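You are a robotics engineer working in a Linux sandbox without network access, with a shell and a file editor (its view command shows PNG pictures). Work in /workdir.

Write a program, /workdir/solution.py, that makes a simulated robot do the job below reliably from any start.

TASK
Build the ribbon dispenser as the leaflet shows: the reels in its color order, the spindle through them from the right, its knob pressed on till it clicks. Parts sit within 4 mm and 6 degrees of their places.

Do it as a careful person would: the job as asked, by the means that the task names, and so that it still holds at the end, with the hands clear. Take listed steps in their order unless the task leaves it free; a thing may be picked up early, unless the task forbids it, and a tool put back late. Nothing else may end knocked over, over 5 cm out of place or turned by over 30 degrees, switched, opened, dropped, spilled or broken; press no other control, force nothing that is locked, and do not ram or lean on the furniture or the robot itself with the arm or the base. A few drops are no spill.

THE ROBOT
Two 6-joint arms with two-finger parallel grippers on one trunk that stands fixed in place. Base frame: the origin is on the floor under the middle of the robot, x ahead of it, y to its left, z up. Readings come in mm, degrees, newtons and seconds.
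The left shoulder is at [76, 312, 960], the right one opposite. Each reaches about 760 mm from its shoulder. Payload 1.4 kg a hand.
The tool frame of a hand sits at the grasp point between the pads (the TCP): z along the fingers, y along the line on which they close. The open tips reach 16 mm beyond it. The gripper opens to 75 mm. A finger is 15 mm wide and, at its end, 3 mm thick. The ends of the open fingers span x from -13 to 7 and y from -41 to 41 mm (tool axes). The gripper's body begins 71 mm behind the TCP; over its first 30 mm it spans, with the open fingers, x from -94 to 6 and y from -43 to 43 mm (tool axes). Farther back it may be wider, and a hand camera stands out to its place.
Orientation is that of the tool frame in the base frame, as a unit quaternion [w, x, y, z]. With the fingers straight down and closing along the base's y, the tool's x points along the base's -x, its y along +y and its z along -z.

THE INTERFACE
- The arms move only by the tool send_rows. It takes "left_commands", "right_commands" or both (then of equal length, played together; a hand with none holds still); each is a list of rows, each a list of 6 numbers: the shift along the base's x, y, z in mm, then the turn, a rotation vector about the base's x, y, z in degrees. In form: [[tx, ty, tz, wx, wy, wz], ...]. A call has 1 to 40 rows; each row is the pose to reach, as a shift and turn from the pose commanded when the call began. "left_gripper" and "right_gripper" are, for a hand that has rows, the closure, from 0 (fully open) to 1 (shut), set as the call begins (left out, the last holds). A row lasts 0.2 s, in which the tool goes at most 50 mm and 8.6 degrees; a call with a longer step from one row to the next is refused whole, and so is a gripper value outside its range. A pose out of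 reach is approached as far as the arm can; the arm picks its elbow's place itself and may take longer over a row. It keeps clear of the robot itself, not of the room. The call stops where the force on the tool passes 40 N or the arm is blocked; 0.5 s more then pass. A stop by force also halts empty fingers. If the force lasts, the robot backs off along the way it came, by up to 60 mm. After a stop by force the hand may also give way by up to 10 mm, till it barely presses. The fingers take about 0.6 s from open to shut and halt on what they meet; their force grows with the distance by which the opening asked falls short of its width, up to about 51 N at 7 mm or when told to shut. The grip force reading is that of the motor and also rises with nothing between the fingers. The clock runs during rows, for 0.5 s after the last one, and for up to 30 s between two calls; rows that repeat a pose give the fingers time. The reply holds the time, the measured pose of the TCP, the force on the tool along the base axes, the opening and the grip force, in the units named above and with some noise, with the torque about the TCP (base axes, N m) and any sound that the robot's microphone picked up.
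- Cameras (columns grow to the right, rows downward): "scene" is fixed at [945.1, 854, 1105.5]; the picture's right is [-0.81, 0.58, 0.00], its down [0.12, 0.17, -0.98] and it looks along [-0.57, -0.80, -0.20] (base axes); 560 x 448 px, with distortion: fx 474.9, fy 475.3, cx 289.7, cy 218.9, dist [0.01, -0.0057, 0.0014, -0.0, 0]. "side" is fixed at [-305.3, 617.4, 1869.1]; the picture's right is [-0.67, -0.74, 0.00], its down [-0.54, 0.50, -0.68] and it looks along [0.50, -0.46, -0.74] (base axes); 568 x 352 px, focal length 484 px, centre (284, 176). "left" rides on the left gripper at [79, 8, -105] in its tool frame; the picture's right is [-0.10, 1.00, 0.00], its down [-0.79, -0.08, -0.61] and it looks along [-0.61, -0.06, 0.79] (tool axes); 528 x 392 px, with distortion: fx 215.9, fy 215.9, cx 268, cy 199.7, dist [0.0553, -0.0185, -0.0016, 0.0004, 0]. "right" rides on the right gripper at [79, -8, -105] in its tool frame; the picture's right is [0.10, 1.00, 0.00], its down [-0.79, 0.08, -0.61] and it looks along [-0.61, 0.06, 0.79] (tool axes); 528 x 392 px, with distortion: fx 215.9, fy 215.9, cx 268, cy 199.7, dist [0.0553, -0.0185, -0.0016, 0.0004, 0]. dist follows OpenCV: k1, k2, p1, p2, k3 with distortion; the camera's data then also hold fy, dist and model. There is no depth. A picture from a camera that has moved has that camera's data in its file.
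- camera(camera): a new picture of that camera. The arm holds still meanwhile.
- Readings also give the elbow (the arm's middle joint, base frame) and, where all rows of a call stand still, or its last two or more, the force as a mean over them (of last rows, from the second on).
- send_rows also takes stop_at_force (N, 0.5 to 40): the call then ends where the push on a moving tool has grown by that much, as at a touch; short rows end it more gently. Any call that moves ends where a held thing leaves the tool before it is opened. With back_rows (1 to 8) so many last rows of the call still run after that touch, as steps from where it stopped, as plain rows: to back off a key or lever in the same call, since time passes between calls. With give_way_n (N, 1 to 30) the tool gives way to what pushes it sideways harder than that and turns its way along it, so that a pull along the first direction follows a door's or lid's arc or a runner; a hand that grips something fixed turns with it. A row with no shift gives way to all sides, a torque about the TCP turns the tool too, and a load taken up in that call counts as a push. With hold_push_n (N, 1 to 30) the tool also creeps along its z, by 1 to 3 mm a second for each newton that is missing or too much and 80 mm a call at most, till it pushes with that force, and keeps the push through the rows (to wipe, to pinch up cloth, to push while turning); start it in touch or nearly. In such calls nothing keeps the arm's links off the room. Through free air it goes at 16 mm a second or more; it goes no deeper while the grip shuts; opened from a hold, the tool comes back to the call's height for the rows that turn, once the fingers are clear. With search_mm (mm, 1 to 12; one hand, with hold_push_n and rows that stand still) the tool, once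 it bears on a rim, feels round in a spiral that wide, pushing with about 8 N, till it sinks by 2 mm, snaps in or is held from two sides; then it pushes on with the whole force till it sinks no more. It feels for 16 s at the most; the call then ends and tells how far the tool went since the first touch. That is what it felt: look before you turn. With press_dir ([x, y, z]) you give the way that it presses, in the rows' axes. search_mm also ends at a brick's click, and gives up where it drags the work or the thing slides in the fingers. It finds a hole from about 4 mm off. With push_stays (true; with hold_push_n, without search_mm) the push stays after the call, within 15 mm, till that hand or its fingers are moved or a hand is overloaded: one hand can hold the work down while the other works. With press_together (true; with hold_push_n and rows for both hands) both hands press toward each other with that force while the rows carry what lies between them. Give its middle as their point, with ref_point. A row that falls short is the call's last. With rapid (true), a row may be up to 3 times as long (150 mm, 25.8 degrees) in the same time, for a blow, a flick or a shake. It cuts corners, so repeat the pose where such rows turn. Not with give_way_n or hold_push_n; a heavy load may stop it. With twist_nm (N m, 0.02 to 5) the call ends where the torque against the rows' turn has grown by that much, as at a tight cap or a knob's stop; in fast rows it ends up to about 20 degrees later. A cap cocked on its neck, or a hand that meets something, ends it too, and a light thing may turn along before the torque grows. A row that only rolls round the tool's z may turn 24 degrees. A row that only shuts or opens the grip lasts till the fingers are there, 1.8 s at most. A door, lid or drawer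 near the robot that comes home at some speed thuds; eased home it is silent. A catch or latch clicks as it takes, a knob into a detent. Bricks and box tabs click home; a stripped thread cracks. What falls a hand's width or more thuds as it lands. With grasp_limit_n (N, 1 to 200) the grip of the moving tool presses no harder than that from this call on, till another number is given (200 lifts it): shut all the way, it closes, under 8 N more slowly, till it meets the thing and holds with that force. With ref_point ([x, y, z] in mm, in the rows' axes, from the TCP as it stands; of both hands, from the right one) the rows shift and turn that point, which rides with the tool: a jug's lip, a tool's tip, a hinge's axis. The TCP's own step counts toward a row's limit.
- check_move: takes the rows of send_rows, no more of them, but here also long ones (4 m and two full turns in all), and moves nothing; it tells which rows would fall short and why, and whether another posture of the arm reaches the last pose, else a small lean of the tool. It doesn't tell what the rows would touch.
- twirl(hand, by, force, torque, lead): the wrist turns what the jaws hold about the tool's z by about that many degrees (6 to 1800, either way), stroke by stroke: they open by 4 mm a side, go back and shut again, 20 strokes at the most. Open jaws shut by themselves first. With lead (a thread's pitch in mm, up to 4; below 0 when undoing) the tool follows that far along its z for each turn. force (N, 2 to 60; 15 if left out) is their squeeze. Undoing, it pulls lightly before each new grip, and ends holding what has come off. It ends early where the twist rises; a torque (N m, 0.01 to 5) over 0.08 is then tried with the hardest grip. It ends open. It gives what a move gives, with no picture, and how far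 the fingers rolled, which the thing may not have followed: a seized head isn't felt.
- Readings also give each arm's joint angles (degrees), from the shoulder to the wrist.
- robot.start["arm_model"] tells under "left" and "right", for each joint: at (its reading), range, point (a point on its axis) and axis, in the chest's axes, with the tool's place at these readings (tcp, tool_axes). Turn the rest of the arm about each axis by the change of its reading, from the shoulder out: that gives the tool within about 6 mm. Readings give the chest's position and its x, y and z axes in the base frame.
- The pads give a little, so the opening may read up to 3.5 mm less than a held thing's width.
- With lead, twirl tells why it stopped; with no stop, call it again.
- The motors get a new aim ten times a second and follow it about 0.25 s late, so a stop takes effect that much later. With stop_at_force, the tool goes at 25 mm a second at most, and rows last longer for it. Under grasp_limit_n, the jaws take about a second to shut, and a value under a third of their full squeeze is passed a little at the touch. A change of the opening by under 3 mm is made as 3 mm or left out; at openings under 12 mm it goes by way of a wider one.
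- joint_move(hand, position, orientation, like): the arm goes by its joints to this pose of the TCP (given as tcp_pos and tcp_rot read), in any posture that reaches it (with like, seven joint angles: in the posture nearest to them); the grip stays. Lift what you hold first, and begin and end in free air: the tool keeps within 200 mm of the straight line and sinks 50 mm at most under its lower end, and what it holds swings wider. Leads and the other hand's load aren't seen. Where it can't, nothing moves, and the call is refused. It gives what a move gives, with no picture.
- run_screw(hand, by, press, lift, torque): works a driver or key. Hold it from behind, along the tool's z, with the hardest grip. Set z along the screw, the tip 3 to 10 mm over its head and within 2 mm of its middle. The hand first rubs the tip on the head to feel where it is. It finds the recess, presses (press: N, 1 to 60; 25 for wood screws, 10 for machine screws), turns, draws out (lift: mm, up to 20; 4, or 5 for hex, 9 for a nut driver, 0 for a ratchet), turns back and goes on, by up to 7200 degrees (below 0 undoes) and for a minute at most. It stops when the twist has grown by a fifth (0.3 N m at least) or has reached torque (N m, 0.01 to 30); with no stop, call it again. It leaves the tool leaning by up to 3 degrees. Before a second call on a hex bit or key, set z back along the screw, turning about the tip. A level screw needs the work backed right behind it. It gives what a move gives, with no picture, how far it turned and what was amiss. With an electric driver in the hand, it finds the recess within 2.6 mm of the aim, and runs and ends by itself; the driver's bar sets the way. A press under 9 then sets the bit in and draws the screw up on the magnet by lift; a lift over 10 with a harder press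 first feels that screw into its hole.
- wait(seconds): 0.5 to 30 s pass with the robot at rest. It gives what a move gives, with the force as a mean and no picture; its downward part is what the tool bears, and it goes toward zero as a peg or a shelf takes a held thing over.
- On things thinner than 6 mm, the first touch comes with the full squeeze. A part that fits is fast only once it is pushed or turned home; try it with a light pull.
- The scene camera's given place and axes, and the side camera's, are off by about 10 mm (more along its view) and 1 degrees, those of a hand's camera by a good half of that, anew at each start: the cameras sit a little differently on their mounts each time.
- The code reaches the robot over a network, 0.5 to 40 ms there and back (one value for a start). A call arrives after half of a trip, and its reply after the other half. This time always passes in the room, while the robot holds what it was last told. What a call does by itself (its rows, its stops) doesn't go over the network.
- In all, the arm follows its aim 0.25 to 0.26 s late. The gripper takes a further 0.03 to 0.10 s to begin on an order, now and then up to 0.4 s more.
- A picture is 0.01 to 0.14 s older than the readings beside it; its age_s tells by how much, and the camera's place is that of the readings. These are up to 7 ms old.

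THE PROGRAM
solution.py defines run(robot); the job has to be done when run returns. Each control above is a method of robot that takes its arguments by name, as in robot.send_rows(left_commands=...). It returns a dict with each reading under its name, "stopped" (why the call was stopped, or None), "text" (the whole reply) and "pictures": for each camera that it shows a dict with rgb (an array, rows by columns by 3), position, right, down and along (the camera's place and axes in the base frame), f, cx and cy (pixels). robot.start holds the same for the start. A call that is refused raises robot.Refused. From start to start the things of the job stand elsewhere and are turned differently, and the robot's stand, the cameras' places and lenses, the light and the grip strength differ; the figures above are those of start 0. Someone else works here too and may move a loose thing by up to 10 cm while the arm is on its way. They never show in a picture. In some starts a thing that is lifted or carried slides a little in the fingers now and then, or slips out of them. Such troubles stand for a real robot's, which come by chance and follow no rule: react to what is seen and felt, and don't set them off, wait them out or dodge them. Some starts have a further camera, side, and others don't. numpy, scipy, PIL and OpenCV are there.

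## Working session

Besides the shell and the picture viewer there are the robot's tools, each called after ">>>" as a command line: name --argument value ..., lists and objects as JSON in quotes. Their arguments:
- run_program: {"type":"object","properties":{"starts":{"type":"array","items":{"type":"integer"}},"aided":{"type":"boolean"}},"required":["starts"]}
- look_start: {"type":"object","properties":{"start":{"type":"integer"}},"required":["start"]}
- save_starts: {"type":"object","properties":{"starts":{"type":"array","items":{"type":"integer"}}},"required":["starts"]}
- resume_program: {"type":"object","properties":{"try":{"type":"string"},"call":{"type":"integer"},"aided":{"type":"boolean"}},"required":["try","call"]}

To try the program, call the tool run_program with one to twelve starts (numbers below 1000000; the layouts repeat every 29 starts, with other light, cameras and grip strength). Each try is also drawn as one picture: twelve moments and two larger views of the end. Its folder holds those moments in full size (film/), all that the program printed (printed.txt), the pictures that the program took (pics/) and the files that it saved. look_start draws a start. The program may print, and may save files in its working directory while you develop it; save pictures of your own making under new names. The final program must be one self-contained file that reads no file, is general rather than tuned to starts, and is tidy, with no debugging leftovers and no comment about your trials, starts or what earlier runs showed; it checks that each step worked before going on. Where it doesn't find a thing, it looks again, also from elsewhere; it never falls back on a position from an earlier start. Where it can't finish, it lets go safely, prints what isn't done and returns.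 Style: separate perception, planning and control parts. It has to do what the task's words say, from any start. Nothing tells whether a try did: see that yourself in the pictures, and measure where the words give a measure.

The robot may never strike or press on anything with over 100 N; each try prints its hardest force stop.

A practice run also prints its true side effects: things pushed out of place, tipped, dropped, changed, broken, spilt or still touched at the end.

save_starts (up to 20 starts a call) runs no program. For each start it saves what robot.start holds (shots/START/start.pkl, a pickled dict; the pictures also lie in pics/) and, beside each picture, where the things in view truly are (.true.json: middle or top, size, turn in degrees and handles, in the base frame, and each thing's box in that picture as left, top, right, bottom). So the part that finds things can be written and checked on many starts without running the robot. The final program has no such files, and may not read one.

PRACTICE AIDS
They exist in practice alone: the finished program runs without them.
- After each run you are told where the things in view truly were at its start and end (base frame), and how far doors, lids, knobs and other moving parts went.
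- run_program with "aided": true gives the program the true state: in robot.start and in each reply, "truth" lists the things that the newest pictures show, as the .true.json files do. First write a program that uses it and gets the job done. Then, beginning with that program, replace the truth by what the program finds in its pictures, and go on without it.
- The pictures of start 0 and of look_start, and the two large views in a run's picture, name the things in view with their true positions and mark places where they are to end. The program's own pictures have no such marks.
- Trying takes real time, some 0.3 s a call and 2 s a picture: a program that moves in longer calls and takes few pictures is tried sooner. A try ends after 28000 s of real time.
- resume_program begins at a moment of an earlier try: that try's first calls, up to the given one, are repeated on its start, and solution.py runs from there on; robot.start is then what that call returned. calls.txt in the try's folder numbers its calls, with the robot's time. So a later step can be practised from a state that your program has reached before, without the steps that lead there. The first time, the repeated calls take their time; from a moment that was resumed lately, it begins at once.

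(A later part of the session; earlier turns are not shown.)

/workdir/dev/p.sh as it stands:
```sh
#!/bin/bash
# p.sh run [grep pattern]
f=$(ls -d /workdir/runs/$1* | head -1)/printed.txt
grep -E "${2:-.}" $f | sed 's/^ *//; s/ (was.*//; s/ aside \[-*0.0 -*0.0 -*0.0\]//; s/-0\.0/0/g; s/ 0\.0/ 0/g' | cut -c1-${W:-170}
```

```bash
cd /workdir; dev/p.sh 021 | head -90
```

```text
[117] PLAN left post: left w12 yaw-0 tilt30 direct cost 0  0.1s
[125] grasped, opening 11.5
[129] measured tips [-2.0 0.6 40.0 -2.0 0.7 39.9] turn [0.2 0.2 0.2]
[133] measured tips [-1.3 0.5 23.8 -1.3 0.4 23.6] turn [0.0 0.4 -0.2]
[143] aimed in 10, J2, hover 5.4 tips [-0.1 -0.3 16.0 -0.1 0.7 16.0] turn [-0.7 -0.2 2.0]
[145] measured tips [2.7 -1.6 21.6 2.7 -0.7 21.8] turn [-0.7 -0.3 2.1]
[146] aimed in 1, J2, hover 5.6 tips [0.0 -0.4 16.0 0 0.2 16.0] turn [-0.5 -0.1 1.2]
[147] line -> tips [-0.4 0.4 5.6 -0.4 0.4 5.5] turn [-0.1 0.1 -0.1] F [-0.2 -0.3 -1.6]
[148] line -> tips [-0.3 -0.2 0.8 -0.3 -0.2 0.8] turn [-0.2 0 -0.1] F [-2.4 1.2 1.0]
[153] SEATED left post tips [-0.2 -0.1 0.6 -0.2 -0.4 0.6] turn [-0.3 0 -0.6] base [0.3 0 0.1]
== saved 1 call 153 t 259 real 136
[153] PLAN red reel: left w56 yaw-26 tilt45 direct cost 3.1  0.1s
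[158] look left NOT located 2163 0.57
[160] look left NOT located 2672 0.52
[160] red reel moved [6.0 -3.2 0 0 0 0]
[162] grasped, opening 54.4
[164] look left NOT located 2312 0.53
[167] base moved [-1.9 -0.3 1.5 0.4 8.7 0]
[167] measured tips [-14.4 -0.5 58.8] turn [-1.0 0 -0.1]
[171] base moved [1.9 -0.1 -1.5 -0.5 -8.7 -0.2]
[171] red reel held NOT SURE
red reel: the red reel is not seen where it should be
[172] PLAN red reel: left w56 yaw-91 tilt43 direct cost 0.6  0.1s
[175] base moved [-1.9 0.1 1.8 0.6 8.5 0.2]
[175] measured tips [-14.7 4.1 56.8] turn [1.7 0 0.2]
[179] base moved [-0.5 0.5 -1.5 2.3 -1.6 1.1]
[179] red reel held NOT SURE
red reel: the red reel is not seen where it should be
[180] PLAN red reel: left w56 yaw-92 tilt44 direct cost 0.7  0.1s
[183] base moved [-0.6 -0.2 1.5 -1.8 4.4 -1.1]
[183] measured tips [-7.9 -0.8 62.0] turn [1.1 0 1.8]
[187] base moved [3.0 0.2 -1.8 -1.1 -11.4 -0.5]
[187] red reel held moved [1.2 0.7 6.0 -0.2 0 0]
[187] measured tips [13.4 -7.1 49.0] turn [-1.6 0 0.1]
[198] aimed in 11, J2, hover 26.5 tips [-0.3 -4.5 19.0] turn [-4.7 0 0.5]
[200] measured tips [8.4 -4.7 48.0] turn [-5.0 0 0.8]
[211] aimed in 11, J2, hover 7.8 tips [0.5 -1.1 19.0] turn [-2.2 0 0.3]
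[212] line -> tips [3.3 -3.0 24.6] turn [-1.9 0 0.1] F [-0.9 0.6 3.1]
[213] line -> tips [0.1 -0.5 25.9] turn [0.7 0 -0.3] F [0.4 0.5 1.6]
[218] aimed in 5, J2, hover 5.2 tips [-1.1 0.4 19.0] turn [1.0 0 -0.3] aside [-1.3 0.9 0]
[219] line -> tips [1.0 -4.1 23.1] turn [-2.8 0 0.3] F [4.4 1.9 3.3]
[220] line -> tips [-0.2 -0.2 23.8] turn [0.1 0 -0.8] F [1.3 -0.1 0.7]
[222] aimed in 2, J2, hover 4.0 tips [2.0 -0.5 19.0] turn [0.7 0 -0.2] aside [3.1 -0.6 0]
[223] line -> tips [0.7 -3.7 21.1] turn [-2.5 0 0.1] F [-4.6 1.5 3.3]
[224] line -> tips [1.3 0.2 21.3] turn [0.7 0 -0.2] F [1.9 -1.0 -0.9]
[226] aimed in 2, J2, hover 4.5 tips [-0.7 0.5 19.0] turn [0.7 0 -0.5]
[228] measured tips [1.2 -1.3 21.6] turn [0.6 0 -1.3]
[231] aimed in 3, J2, hover 3.8 tips [0.2 0 19.0] turn [1.3 0 -0.2]
[232] line -> tips [0.4 -4.6 19.0] turn [-2.8 0 -0.5] F [2.4 1.0 1.4]
[233] line -> tips [-0.4 2.1 21.1] turn [1.2 0 0.3] F [-2.7 0.3 -0.6]
[237] aimed in 4, J2, hover 4.2 tips [-1.3 0.9 19.0] turn [0.4 0 0.5] aside [-2.4 0.5 0]
[238] line -> tips [0.1 -4.5 20.0] turn [-2.6 0 -0.1] F [0.7 0 1.9]
[239] line -> tips [0.3 0.8 21.2] turn [0.7 0 -0.2] F [1.0 0.6 -0.6]
[241] aimed in 2, J2, hover 4.5 tips [-0.9 -0.6 19.0] turn [-0.1 0 0] aside [-1.4 -0.8 0]
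[242] line -> tips [-0.7 -2.8 18.4] turn [-1.8 0 -0.6] F [-1.4 1.4 2.0]
[243] line -> tips [-0.7 2.1 20.5] turn [1.0 0 0] F [-2.8 -0.7 -0.8]
[244] aimed in 1, J2, hover 4.9 tips [-0.4 -0.3 19.0] turn [-0.5 0 0]
[246] measured tips [4.3 1.1 23.9] turn [1.1 0 -0.6]
[249] aimed in 3, J2, hover 5.5 tips [0.3 0.2 19.0] turn [0.2 0 -0.2]
[250] line -> tips [2.3 -4.7 20.9] turn [-2.9 0 0.1] F [2.0 1.1 1.3]
[251] line -> tips [1.2 0.4 21.8] turn [0.6 0 -0.3] F [-0.2 1.0 -1.1]
[254] aimed in 3, J2, hover 5.2 tips [3.1 -1.0 19.0] turn [-0.1 0 0] aside [3.0 -0.3 0]
[255] line -> tips [1.9 -3.8 17.6] turn [-2.5 0 -0.3] F [0.9 1.9 1.4]
[256] line -> tips [-0.5 1.1 20.9] turn [0.6 0 -0.2] F [-0.2 -0.3 -1.1]
[259] aimed in 3, J2, hover 6.6 tips [0.5 -0.7 19.0] turn [0.0 0 -0.1] aside [0.6 -0.2 0]
[260] line -> tips [-0.1 -2.3 17.7] turn [-2.1 0 0] F [0.8 1.2 1.9]
[261] line -> tips [-0.3 -1.3 22.8] turn [0.6 0 -0.3] F [1.2 -0.2 0.6]
red reel: the red reel does not find its way in
[262] PLAN red reel: left w56 yaw-100 tilt44 air to right w56 at [-7.6 36.8 166.6] cost 3.4  2.9s
[274] grasped, opening 55.1
[275] PLAN red reel: right w56 yaw57 tilt74 air to left w56 at [-30.6 29.5 138.7] cost 1.8  0.7s
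[284] red reel held NOT SURE
red reel: the red reel is not seen in the other hand
[285] PLAN red reel: right w56 yaw76 tilt53 air to left w56 at [20.0 52.3 159.6] cost 1.5  0.7s
[298] grasped, opening 55.5
[299] PLAN red reel: left w56 yaw-103 tilt72 direct cost 0.3  0.1s
[303] measured tips [-0.4 0.5 63.3] turn [0.1 0 -0.8]
[307] measured tips [0.2 -0.5 25.0] turn [0.7 0 -0.1]
[309] aimed in 2, J2, hover 6.4 tips [0.3 -0.2 19.0] turn [0.9 0 0.6]
[311] measured tips [2.0 0.1 25.5] turn [0.9 0 0.6]
[312] aimed in 1, J2, hover 3.7 tips [-0.6 -0.1 19.0] turn [0.6 0 0.1]
[313] line -> tips [-2.0 -0.6 10.1] turn [0.0 0 0] F [4.3 -3.0 0.3]
[314] line -> tips [-0.5 -0.4 -0.1] turn [0 0 -0.3] F [0.5 -0.9 -0.5]
[319] SEATED red reel tips [-0.7 -0.9 0.2] turn [-0.5 0 -0.4] base [-2.7 0.5 1.7]
== saved 2 call 319 t 617 real 467
[319] PLAN yellow reel: left w56 yaw93 tilt0 air to right w22 at [-21.8 21.5 106.9] cost 3.2  0.9s
[324] grasped, opening 55.1
[340] grasped, opening 21.8
[341] PLAN yellow reel: right w22 yaw43 tilt59 direct cost 1.7  0.1s
[345] yellow reel held moved [-3.4 -0.3 0 1.0 0 0]
```

```bash
cd /workdir; S=400 C=3 python3 dev/see.py 021 red,base,right,left 0 158 164 167 170 171 186; python3 -c "
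import cv2; im=cv2.imread('/workdir/view/a.png'); cv2.imwrite('/workdir/view/a.png',cv2.resize(im,None,fx=.85,fy=.85,interpolation=cv2.INTER_AREA))"
```

```text
(no output)
```

View /workdir/view/a.png

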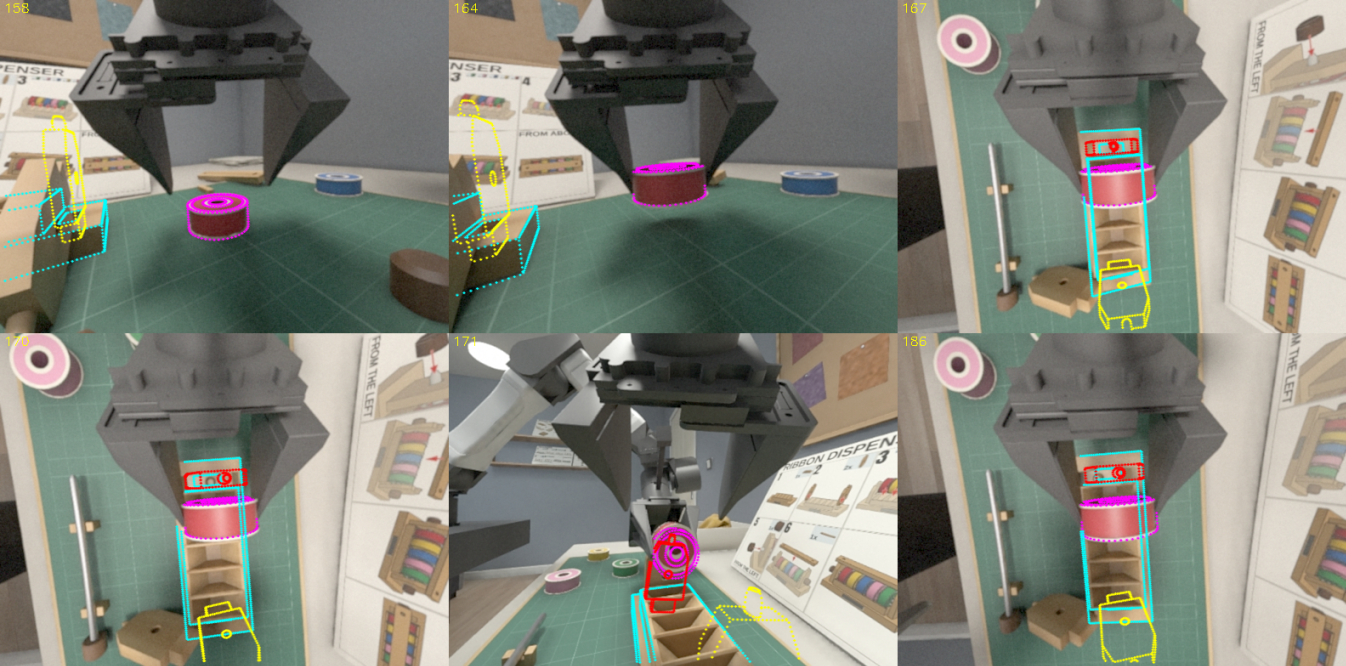

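```bash
cd /workdir; wc -l src/*.py dev/*.py; cat src/a_geometry.py src/b_kinematics.py
```

```text
   102 src/a_geometry.py
    76 src/b_kinematics.py
   139 src/c_shapes.py
   157 src/c_tkit.py
   225 src/d_picture.py
    78 src/e_fitting.py
   121 src/f_calibration.py
   202 src/g_search.py
    50 src/g_watch.py
   161 src/h_planning.py
   222 src/i_transfer.py
   199 src/m_control.py
    52 src/n_moving.py
    63 src/o_scouting.py
    78 src/p_handling.py
   122 src/q_seating.py
    59 src/r_building.py
    39 dev/c1.py
    21 dev/c2.py
     7 dev/c3.py
    30 dev/c4.py
    25 dev/cal2.py
    23 dev/cam.py
    33 dev/col.py
    18 dev/crop.py
    13 dev/dbg.py
    34 dev/dims.py
    89 dev/drive.py
     5 dev/e1.py
     5 dev/e2.py
    19 dev/e3.py
    13 dev/e4.py
    21 dev/e5.py
    57 dev/exp_fine.py
    15 dev/f1.py
    18 dev/f2.py
    13 dev/f3.py
    18 dev/f4.py
    17 dev/f5.py
    20 dev/g1.py
    14 dev/g2.py
    53 dev/grid.py
    22 dev/h1.py
    21 dev/k0.py
    13 dev/k1.py
    52 dev/kin.py
    24 dev/leaf.py
    17 dev/lib.py
    13 dev/m1.py
    25 dev/m2.py
    20 dev/m3.py
    11 dev/mont.py
    13 dev/off.py
    28 dev/plan.py
    18 dev/plot.py
    24 dev/probe.py
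    25 dev/probe2.py
    81 dev/rig0.py
     8 dev/s1.py
    18 dev/see.py
    15 dev/srch.py
     9 dev/t1.py
    15 dev/t2.py
    11 dev/tab.py
    19 dev/tab2.py
    19 dev/tru.py
     4 dev/v1.py
  3251 total
import itertools
from collections import namedtuple

import cv2
import numpy as np
from scipy.ndimage import gaussian_filter
from scipy.spatial import ConvexHull
from scipy.spatial.transform import Rotation

# ======================================================================================
# Geometry: poses are 4 x 4 matrices or stacks of them, lengths are mm and angles degrees.
# ======================================================================================

EX, EY, EZ = np.eye(3)


def unit(v):
    v = np.asarray(v, float)
    return v / np.maximum(np.linalg.norm(v, axis=-1, keepdims=True), 1e-12)


def norm(v):
    return np.linalg.norm(v, axis=-1)


def rot(vector):
    """Rotation matrices of rotation vectors."""
    vector = np.asarray(vector, float)
    return Rotation.from_rotvec(np.radians(vector).reshape(-1, 3)).as_matrix().reshape(vector.shape + (3,))


def rotvec(T):
    return np.degrees(Rotation.from_matrix(T[..., :3, :3].reshape(-1, 3, 3)).as_rotvec()).reshape(T.shape[:-2] + (3,))


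def pose(p=(0, 0, 0), R=np.eye(3)):
    p = np.asarray(p, float)
    T = np.zeros(np.broadcast_shapes(p.shape[:-1], R.shape[:-2]) + (4, 4))
    T[..., :3, :3], T[..., :3, 3], T[..., 3, 3] = R, p, 1
    return T


def turn(axis, angle):
    """Poses turned about a unit axis through the origin."""
    K, angle = np.cross(np.eye(3), axis), np.radians(angle)
    return pose(R=np.eye(3) + np.multiply.outer(np.sin(angle), K) + np.multiply.outer(1 - np.cos(angle), K @ K))


def origin(T):
    return T[..., :3, 3]


def inverse(T):
    R = np.swapaxes(T[..., :3, :3], -1, -2)
    return pose(-(R @ T[..., :3, 3:])[..., 0], R)


def apply(T, points):
    """Points carried by one pose, or by each of a stack."""
    moved = np.asarray(points, float) @ np.swapaxes(T[..., :3, :3], -1, -2)
    return moved + (origin(T) if T.ndim == 2 else origin(T)[..., None, :])


def shifted(T, shift):
    return pose(origin(T) + shift, T[..., :3, :3])


def nudged(T, step):
    """The pose shifted by the step's first half and turned about its own origin by the second."""
    step = np.asarray(step, float)
    return pose(origin(T) + step[..., :3], rot(step[..., 3:]) @ T[..., :3, :3])


def difference(A, B):
    """The step that takes pose B to pose A."""
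    return np.concatenate([origin(A) - origin(B), rotvec(A[..., :3, :3] @ np.swapaxes(B[..., :3, :3], -1, -2))], -1)


def angle_between(a, b):
    return np.degrees(np.arccos(np.clip((unit(a) * unit(b)).sum(-1), -1, 1)))


def turn_onto(a, b):
    """The smallest rotation that takes direction a to direction b."""
    axis = np.cross(unit(a), unit(b))
    if norm(axis) < 1e-9:
        axis = np.cross(a, EX if abs(unit(a)[0]) < 0.9 else EY)
    return rot(unit(axis) * angle_between(a, b))


def frame(z, y):
    """Axes with the given z and a y as near as possible to the given one."""
    x = unit(np.cross(y, z))
    z = np.broadcast_to(unit(z), x.shape)
    return np.stack([x, np.cross(z, x), z], -1)


def twist(point, axis, at):
    """How a pose whose origin is at a place shifts and turns for one degree about an axis through a point."""
    return np.concatenate([np.radians(np.cross(axis, at - point)), axis + 0 * at], -1)


# ======================================================================================
# The arms' nominal kinematics, in the robot's base frame. side is 1 for left, -1 for right.
# ======================================================================================

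SIDES = {"left": 1, "right": -1}
JOINT_RANGE = np.array([[-148, -88, 2, -88, 2, -118], [173, 118, 175, 88, 178, 118]], float)
UPPER_ARM, FOREARM, WRIST = 264.0, np.array([245.0, 0, 60]), 74.0
WRIST_TO_TOOL = pose([-44, 0, -166.3], np.diag([-1.0, 1, -1]))
LINK_MASSES = ((1.4, (0, 0, 132)), (1.0, (122, 0, 50)), (0.45, (0, 0, -55)), (0.4, (0, 0, -10)), (0.7, (-5, 0, -70)))


def joint_axes(side):
    return np.array([-side * EZ, EY, EY, EY, side * EX, side * EZ])


def chain(side, q):
    """The frames of the six joints and, last, of the tool."""
    offsets = ((60, 300 * side, 960), (20, 0, 0), (0, 0, UPPER_ARM), FOREARM, (0, 0, -WRIST), (0, 0, 0))
    angles = np.asarray(q, float) - [0, 0, 90, 90, 90, 0]
    frames = [np.eye(4)]
    for k, axis in enumerate(joint_axes(side)):
        frames.append(frames[-1] @ shifted(turn(axis, angles[..., k]), offsets[k]))
    return np.stack(frames[1:] + [frames[-1] @ WRIST_TO_TOOL], -3)


def joint_lines(side, frames):
    """A point on each joint's axis, and its direction."""
    return origin(frames[..., :6, :, :]), (frames[..., :6, :3, :3] @ joint_axes(side)[:, :, None])[..., 0]


def joints_for(side, tool):
    """The joint angles for tool poses, and by how many degrees they stay within the arm's range and reach."""
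    wrist = tool @ inverse(WRIST_TO_TOOL)
    place = origin(wrist) - [60, 300 * side, 960]
    swing = np.degrees(np.arctan2(place[..., 1], place[..., 0]))
    R = turn(EZ, -swing) @ wrist
    pitch = np.arctan2(R[..., 0, 2], R[..., 2, 2])
    lean = -np.degrees(np.arcsin(np.clip(R[..., 1, 2], -1, 1)))
    R = turn(EX, -lean) @ turn(EY, -np.degrees(pitch)) @ R
    roll = np.degrees(np.arctan2(R[..., 1, 0], R[..., 0, 0]))
    out, up = norm(place[..., :2]) - 20 + WRIST * np.sin(pitch), place[..., 2] + WRIST * np.cos(pitch)
    forearm = norm(FOREARM)
    cosine = (out ** 2 + up ** 2 - UPPER_ARM ** 2 - forearm ** 2) / (2 * UPPER_ARM * forearm)
    bend = np.arccos(np.clip(cosine, -1, 1))
    shoulder = np.degrees(np.arctan2(out, up) - np.arctan2(forearm * np.sin(bend), UPPER_ARM + forearm * np.cos(bend)))
    elbow = np.degrees(bend + np.arctan2(FOREARM[2], FOREARM[0]))
    q = np.stack([-side * swing, shoulder, elbow, np.degrees(pitch) + 180 - shoulder - elbow, 90 + side * lean, side * roll], -1)
    return q, joint_room(q) - 100 * np.maximum(abs(cosine) - 1, 0)


def joint_room(q):
    """Degrees to the nearest end of a joint's range; a nearly straight elbow counts as one."""
    return np.minimum(np.minimum(q - JOINT_RANGE[0], JOINT_RANGE[1] - q).min(-1), (q[..., 2] - 26) / 2)


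def weight_torques(side, q):
    """What the arm's own weight puts on each joint, in N m."""
    frames = chain(side, q)
    points, axes = joint_lines(side, frames)
    torques = np.zeros(np.shape(q))
    for link, (mass, middle) in enumerate(LINK_MASSES, 1):
        lever = apply(frames[..., link, :, :], [middle]) - points
        torques += (np.cross(lever, [0, 0, -9.81e-3 * mass]) * axes).sum(-1) * (np.arange(6) <= link)
    return torques


def read_joints(name, reply):
    """The joint angles of a reply, sharpened by its reading of the tool's pose."""
    q = np.delete(np.array(reply[name + "_joint angles"], float), 2)
    frames = chain(SIDES[name], q)
    read = pose(reply[name + "_tcp_pos"], Rotation.from_quat(np.roll(reply[name + "_tcp_rot"], -1)).as_matrix())
    weights = np.repeat([10.0, 20.0], 3)
    J = twist(*joint_lines(SIDES[name], frames), origin(frames[6])).T * weights[:, None]
    return q + np.linalg.solve(J.T @ J + 625 * np.eye(6), J.T @ (weights * difference(read, frames[6])))
```

```bash
cd /workdir; cat src/c_shapes.py src/c_tkit.py
```

```text
# ======================================================================================
# Shapes: things are unions of convex pieces. They serve for seeing and for keeping clear.
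# ======================================================================================

COLOURS = ("mat", "grey", "dull", "wood", "brown", "red", "yellow", "blue", "pink", "green")


def box(x, y, z):
    return np.array([(a, b, c) for a in x for b in y for c in z], float)


def circle(radius, z, count=32):
    a = np.arange(count) * 2 * np.pi / count
    return np.c_[radius * np.cos(a), radius * np.sin(a), np.full(count, float(z))]


def lathe(*rings, count=32):
    """The corners of a piece that is round about z, from pairs of radius and z."""
    return np.vstack([circle(radius, z, count) for radius, z in rings])


def rectangle(x, y, z):
    return box(x, y, [z])[[0, 1, 3, 2]]


def along(start, end, step):
    count = max(1, int(round(norm(end - start) / step)))
    return start + np.outer((np.arange(count) + 0.5) / count, end - start)


class Shape:
    """pieces: (corners, colour) of convex solids. marks: (closed line, outward normal) of holes and rings on their faces.

    paint gives the colours of points of the skin where a piece has more than one.
    """

    EDGE_STEP = 2.5

    def __init__(self, pieces, marks=(), skin_step=6.0, paint=None):
        self.planes, self.bounds, lines, skin = [], [], [], []
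        for corners, colour in pieces:
            hull = ConvexHull(corners)
            self.planes.append(np.unique(np.round(hull.equations, 4), axis=0))
            self.bounds.append(np.array([corners.min(0), corners.max(0)]))
            lines += self._edges(hull)
            skin += [(point, normal, colour) for point, normal in self._skin(hull, skin_step)]
        for line, normal in marks:
            lines += [(a, b, normal, normal, False) for a, b in zip(line, np.roll(line, -1, 0))]
        self.pieces = [corners for corners, _ in pieces]
        self.corners = np.vstack(self.pieces)
        self.low, self.high = self.corners.min(0), self.corners.max(0)
        self.middle = (self.low + self.high) / 2
        self.radius = norm(self.corners - self.middle).max()
        samples = [(p, unit(b - a), left, right, smooth, min(norm(b - a), self.EDGE_STEP))
                   for a, b, left, right, smooth in lines for p in along(a, b, self.EDGE_STEP)]
        self.edge, self.tangent, self.left, self.right, self.smooth, self.length = map(np.array, zip(*samples))
        points, normals, colours = map(np.array, zip(*skin))
        outer = self.distance(points + 0.3 * normals) > 0
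        self.skin, self.normal, self.colour = points[outer], normals[outer], colours[outer]
        self.colour = np.array([COLOURS.index(colour) for colour in (paint(self.skin) if paint else self.colour)])
        cloud = np.vstack([self.corners, self.edge[~self.smooth], self.skin])
        self.cloud = cloud[np.unique(np.round(cloud / skin_step), axis=0, return_index=True)[1]]

    @staticmethod
    def _edges(hull):
        normals = hull.equations[:, :3]
        for face, neighbours in enumerate(hull.neighbors):
            for k, other in enumerate(neighbours):
                bend = angle_between(normals[face], normals[other])
                if other > face and bend > 0.5:
                    yield *hull.points[np.delete(hull.simplices[face], k)], normals[face], normals[other], bend < 31

    @staticmethod
    def _skin(hull, step):
        random = np.random.default_rng(0)
        a, b, c = np.moveaxis(hull.points[hull.simplices], 1, 0)
        area = np.cumsum(norm(np.cross(b - a, c - a))) / 2
        faces = np.searchsorted(area, np.arange(0, area[-1], step ** 2))
        share = random.dirichlet([1, 1, 1], len(faces))
        return zip(np.einsum("nk,nkd->nd", share, hull.points[hull.simplices[faces]]), hull.equations[faces, :3])

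    def distance(self, points, far=40.0):
        """A lower bound of each point's distance from the shape, up to far; below zero inside it."""
        flat = points.reshape(-1, 3)
        result = np.full(len(flat), far)
        near = np.flatnonzero(np.maximum(self.low - flat, flat - self.high).max(1) < far)
        for planes, (low, high) in zip(self.planes, self.bounds):
            outside = np.maximum(low - flat[near], flat[near] - high)
            gap = np.where(outside.max(1) > 0, norm(np.maximum(outside, 0)), -far)
            closer = gap < result[near]
            rows = near[closer]
            gap = np.maximum(gap[closer], (flat[rows] @ planes[:, :3].T + planes[:, 3]).max(1))
            result[rows] = np.minimum(result[rows], gap)
        return result.reshape(points.shape[:-1])

    def hides(self, eye, points, margin):
        """Which points lie in or behind the shape, grown by a margin, as seen from the eye."""
        hidden = np.zeros(len(points), bool)
        sight = points - eye
        middle = self.middle - eye
        nearest = np.clip(sight @ middle / (sight ** 2).sum(1), 0, 1)
        rows = np.flatnonzero(norm(sight * nearest[:, None] - middle) < self.radius + 2 * abs(margin))
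        for planes in self.planes if len(rows) else ():
            rate = sight[rows] @ planes[:, :3].T
            cut = (margin - planes[:, :3] @ eye - planes[:, 3]) / np.where(abs(rate) < 1e-9, 1e-9, rate)
            enter, leave = np.where(rate < -1e-9, cut, 0).max(1), np.where(rate < -1e-9, 1, cut).min(1)
            hidden[rows] |= np.maximum(enter, 0) < np.minimum(leave, 1)
        return hidden

    def outline(self, eye):
        """Which of the edge points show as lines from the eye."""
        sight = unit(eye - self.edge)
        left, right = (sight * self.left).sum(1), (sight * self.right).sum(1)
        shown = np.flatnonzero(np.where(self.smooth, left * right < 0, np.maximum(left, right) > 0.03))
        return shown[~self.hides(eye, self.edge[shown], -0.25)]


def mirrored(corners):
    return corners * [1, -1, 1]


def finger_section(z, back, front, thickness):
    return box([back, front], [0, thickness], [z])


FINGER_SECTIONS = [finger_section(*s) for s in ((16, -4, 6, 3), (-10, -28, 6.5, 7), (-38, -54, 7, 18), (-55, -90, 7.5, 25), (-68, -90, 7.5, 25))]
FINGER_PIECES = [np.vstack(FINGER_SECTIONS[k:k + 2]) for k in range(4)]
FINGERS = {1: Shape([(piece, "grey") for piece in FINGER_PIECES], skin_step=8),
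           -1: Shape([(mirrored(piece), "grey") for piece in FINGER_PIECES], skin_step=8)}
PALM = Shape([(box([-94, 8], [-45, 45], [-92, -62]), "grey"), (lathe((36, -92), (36, -150), count=12) - 44 * EX, "grey")], skin_step=16)
CAMERA_HOUSING = Shape([(box([-10, 70], [-14, 14], [-125, -95]), "grey"), (box([62, 104], [-28, 28], [-135, -90]), "grey")], skin_step=14)
WRIST_LINK = Shape([(apply(turn(EX, 90), lathe((32, -36), (32, 36), count=8)), "grey"),
                    (box([-36, 36], [-32, 32], [-104, -30]), "grey")], skin_step=24)
FOREARM_LINK = Shape([(np.vstack([box([0], [-35, 35], [-30, 85]), box([245], [-30, 30], [32, 88])]), "grey")], skin_step=30)


def hand_shapes(tool, opening, camera=True):
    fingers = [(FINGERS[s], tool @ pose(np.multiply.outer(opening, s * EY / 2))) for s in (1, -1)]
    return fingers + [(PALM, tool)] + [(CAMERA_HOUSING, tool)] * camera
# ======================================================================================
# The kit, as the leaflet shows it. Round parts have z along their axis; the others have
# the axes that they end up with. Seats are given in the frame of the dispenser's base.
# ======================================================================================

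SLOT_Y, PLATE_TOP, AXLE_HEIGHT, RAIL_HEIGHT, POCKET_PITCH = 82.0, 21.0, 53.0, 99.0, 28.0
HEAD_Y, KNOB_Y = -99.0, 99.0
REELS_FROM_LEFT = ("red", "yellow", "blue", "pink", "green")
ACROSS = turn(EX, -90)


def reel_shape(colour):
    def paint(points):
        radius = norm(points[:, :2])
        return np.where((abs(points[:, 2]) < 9) | (abs(radius - 19) < 5), colour, "grey")

    rings = [(circle(radius, 11 * s), s * EZ) for s in (1, -1) for radius in (8, 14, 24)]
    return Shape([(lathe((28, -11), (28, 11), count=48), colour)], rings, paint=paint)


BASE = Shape([(box([-40, 40], [-105, 105], [0, PLATE_TOP]), "wood"), (box([-32, 32], [-71.5, 71.5], [PLATE_TOP, 41.5]), "wood")],
             [(rectangle([-15.5, 15.5], [y - 6, y + 6], PLATE_TOP), EZ) for y in (SLOT_Y, -SLOT_Y)], skin_step=10)
POST = Shape([(np.vstack([box([-25.5, 25.5], [-6, 6], [-32, 22.5]), box([-17, 17], [-6, 6], [40])]), "wood"),
              (box([-15, 15], [-5.5, 5.5], [-48, -32]), "wood"), (lathe((4, 40), (4, 48), (2.5, 52), count=16), "wood")],
             [(apply(ACROSS, circle(4.5, 6, 16)), EY), (apply(ACROSS, circle(5, -6, 16)), -EY)])
RAIL = Shape([(box([-15, 15], [-100, 100], [-6, 6]), "wood")],
             [(circle(4.5, 6 * s, 16) + y * EY, s * EZ) for s in (1, -1) for y in (SLOT_Y, -SLOT_Y)])
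KNOB = Shape([(lathe((12, -10), (12, 8), (10, 10)), "brown")], skin_step=4)
SPINDLE = Shape([(lathe((10, -10), (12, -8), (12, 10)), "brown"), (lathe((4, 10), (4, 193), (2.5, 198.5), count=16), "grey")], skin_step=4)


def blocks(corners, places, colour="wood"):
    return Shape([(corners + [x, y, 0], colour) for x, y in places], skin_step=20)


# What is fixed to the board: the holders of the posts, and the rests of the spindle and of the rail.
FIXTURES = [blocks(box([-22, 22], [-12, 12], [0, 15.5]), [(90, 200), (90, 280)]),
            blocks(box([-13, 13], [-6, 6], [0, 14]), [(-105.5, 40), (-105.5, -60)]),
            blocks(box([-22, 22], [-5, 5], [0, 8]), [(110, -240), (110, -340)])]
TABLE_TOP = -9.0

# The room in which the leaflet stands, leaning back behind the mat.
LEAFLET = Shape([(np.vstack([box([198, 420], [-275, 275], [TABLE_TOP]), box([290, 420], [-275, 275], [270])]), "grey")], skin_step=200)

# A grasp is a pose of the tool in the part's frame. flat tells whether the pads lie on flat faces.
Grasp = namedtuple("Grasp", "tool width flat cost")


def pinches(centres, closing, first, angles, depths, width, flat):
    """Grasps that close along one axis and come from several angles round it.

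    centres are pairs of a point and its cost; depths are pairs of how far the fingertips pass that point and its cost.
    """
    grasps = []
    for (centre, far), angle, (depth, shallow), sign in itertools.product(centres, angles, depths, (1, -1)):
        axes = frame(apply(turn(closing, angle), first), sign * closing)
        grasps.append(Grasp(pose(centre - axes @ [0, 0, 16 - depth], axes), width, flat, far + shallow))
    return grasps


class Kind:
    """What one sort of part is like.

    symmetries: its turns that change nothing. rests: the poses in which it lies or stands on a level top.
    way_in: the direction, in the base's frame, in which it goes home; mouths: how far short of home it can be caught on a rim;
    tips: its points that have to find their way; aim: by how many mm and degrees they may miss.
    """

    def __init__(self, shape, colour, symmetries, rests, grasps=(), squeeze=200, way_in=-EZ, mouths=(0,), lead=25, tips=(), aim=None):
        self.shape, self.colour, self.symmetries, self.squeeze = shape, COLOURS.index(colour), symmetries, squeeze
        self.rests = np.array([shifted(T, -EZ * apply(T, shape.corners)[:, 2].min()) for T in rests])
        self.grasps, self.way_in, self.mouths, self.entry, self.lead = list(grasps), way_in, mouths, mouths[0], lead
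        self.tips, self.aim = np.array(tips, float), aim
        self.round = len(symmetries) > 4

    def nearest(self, T, other):
        """Of the poses that look like T, the one turned least from the other."""
        if self.round:
            axes = np.array([T[:3, :3] @ flip[:3, 2] for flip in self.symmetries])
            axis = axes[np.argmax(axes @ other[:3, 2])]
            return pose(origin(T), turn_onto(other[:3, 2], axis) @ other[:3, :3])
        alike = T @ self.symmetries
        return alike[np.argmin(norm(difference(alike, other)[:, 3:]))]


UPRIGHT, ROUND = np.eye(4), turn(EZ, np.arange(0, 360, 15.0))
FULL_CIRCLE = np.arange(-180, 180, 15.0)

BASE_KIND = Kind(BASE, "wood", turn(EZ, np.array([0, 180.0])), [UPRIGHT])
POST_KIND = Kind(
    POST, "wood", UPRIGHT[None], [UPRIGHT, turn(EX, 90), turn(EX, -90)],
    pinches([(18 * EZ, 0)], EY, -EZ, np.arange(-90, 91, 10), [(18, 0)], 12, True)
    + pinches([(5 * EZ, 0.5)], EX, -EZ, FULL_CIRCLE, [(12, 0), (2.5, 1)], 52, True),
    mouths=(16,), tips=[(-13, 0, -48), (13, 0, -48)], aim=((0.45, 0.4, 3.5), (2.5, 2.5, 3)))
REEL_KINDS = {colour: Kind(
    reel_shape(colour), colour, np.concatenate([ROUND, ROUND @ turn(EX, 180)]), [UPRIGHT, turn(EX, 90)],
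    pinches([(0 * EZ, 0.3)], EY, -EZ, (0, 15, 30, 45, 55, 90), [(7, 0)], 56, False)
    + pinches([(21 * EX, 0)], EZ, -EX, [0], [(6, 0)], 22, True)[:1],
    squeeze=22, mouths=(19,), lead=45, tips=[(0, 0, 0)], aim=((1.5, 0.7, 3.5), (1.5, 20, 1.5))) for colour in REELS_FROM_LEFT}
SPINDLE_KIND = Kind(
    SPINDLE, "brown", ROUND, [turn(EX, 92.4)],
    pinches([(-2 * EZ, 0)], EY, EZ, np.arange(0, 121, 15), [(8, 0)], 24, False)
    + pinches([(70 * EZ, 1)], EY, EX, (-30, 0, 30), [(5, 0)], 8, False),
    way_in=EY, mouths=(187.5, 23.5), lead=18, tips=[(0, 0, 198.5)], aim=((0.9, 3.5, 0.9), (0.8, 20, 0.8)))
KNOB_KIND = Kind(
    KNOB, "brown", ROUND, [UPRIGHT, turn(EX, 90), turn(EX, 180)],
    pinches([(0 * EZ, 0)], EY, -EZ, np.arange(0, 181, 15), [(6, 0), (3, 0.6)], 24, False)
    + pinches([(0 * EZ, 0.5)], EZ, EX, [0], [(7, 0)], 20, True),
    way_in=-EY, mouths=(11,), lead=20, tips=[(0, 0, -10)], aim=((0.6, 3.5, 0.6), (2.5, 20, 2.5)))
RAIL_KIND = Kind(
    RAIL, "wood", turn(EZ, np.array([0, 180.0])), [UPRIGHT],
    pinches([(y * EY, (y / 70) ** 2) for y in (0, 30, 60, 85)], EX, -EZ, np.arange(-80, 81, 10), [(4, 0), (1.5, 0.5)], 30, True)
    + pinches([(y * EY, 1 + (y / 70) ** 2) for y in (0, 45)], EZ, EX, FULL_CIRCLE, [(4, 0)], 12, True),
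    mouths=(12,), tips=[(0, SLOT_Y, -6), (0, -SLOT_Y, -6)], aim=((0.9, 0.8, 3.5), (1.2, 2.5, 20)))


class Part:
    """A part of the kit: its seat, where it is over the board if that is known, and which arm holds it how."""

    def __init__(self, name, kind, seat=None):
        self.name, self.kind, self.shape, self.seat = name, kind, kind.shape, seat
        self.lies, self.seated, self.doubtful = None, False, False
        self.holder = self.in_hand = self.grasp = None

    @property
    def pose(self):
        return self.holder.tool() @ self.in_hand if self.holder else self.lies


class Kit:
    """The base, and the other parts in the leaflet's order."""

    def __init__(self):
        self.base = Part("base", BASE_KIND)
        self.posts = [Part(f"{name} post", POST_KIND, pose([0, SIDES[name] * SLOT_Y, AXLE_HEIGHT])) for name in ("right", "left")]
        self.reels = [Part(f"{colour} reel", REEL_KINDS[colour], shifted(ACROSS, [0, (2 - k) * POCKET_PITCH, AXLE_HEIGHT]))
                      for k, colour in enumerate(REELS_FROM_LEFT)]
        self.spindle = Part("spindle", SPINDLE_KIND, shifted(ACROSS, [0, HEAD_Y, AXLE_HEIGHT]))
        self.knob = Part("knob", KNOB_KIND, shifted(ACROSS, [0, KNOB_Y, AXLE_HEIGHT]))
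        self.rail = Part("top rail", RAIL_KIND, pose(RAIL_HEIGHT * EZ))
        self.parts = self.posts + self.reels + [self.spindle, self.knob, self.rail]

    def home(self, part):
        return self.base.lies @ part.seat

    def put(self, part, T):
        """Notes where a part lies. What is seated in the base goes with it."""
        if part is self.base and part.lies is not None:
            for other in self.parts:
                if other.seated:
                    other.lies = T @ inverse(part.lies) @ other.lies
        part.lies = T

    def things(self, *without):
        """The shapes and poses of all that is known to be there, but for some parts."""
        parts = [part for part in [self.base] + self.parts if part not in without and part.pose is not None]
        return [(part.shape, part.pose) for part in parts] + [(shape, np.eye(4)) for shape in FIXTURES]
```

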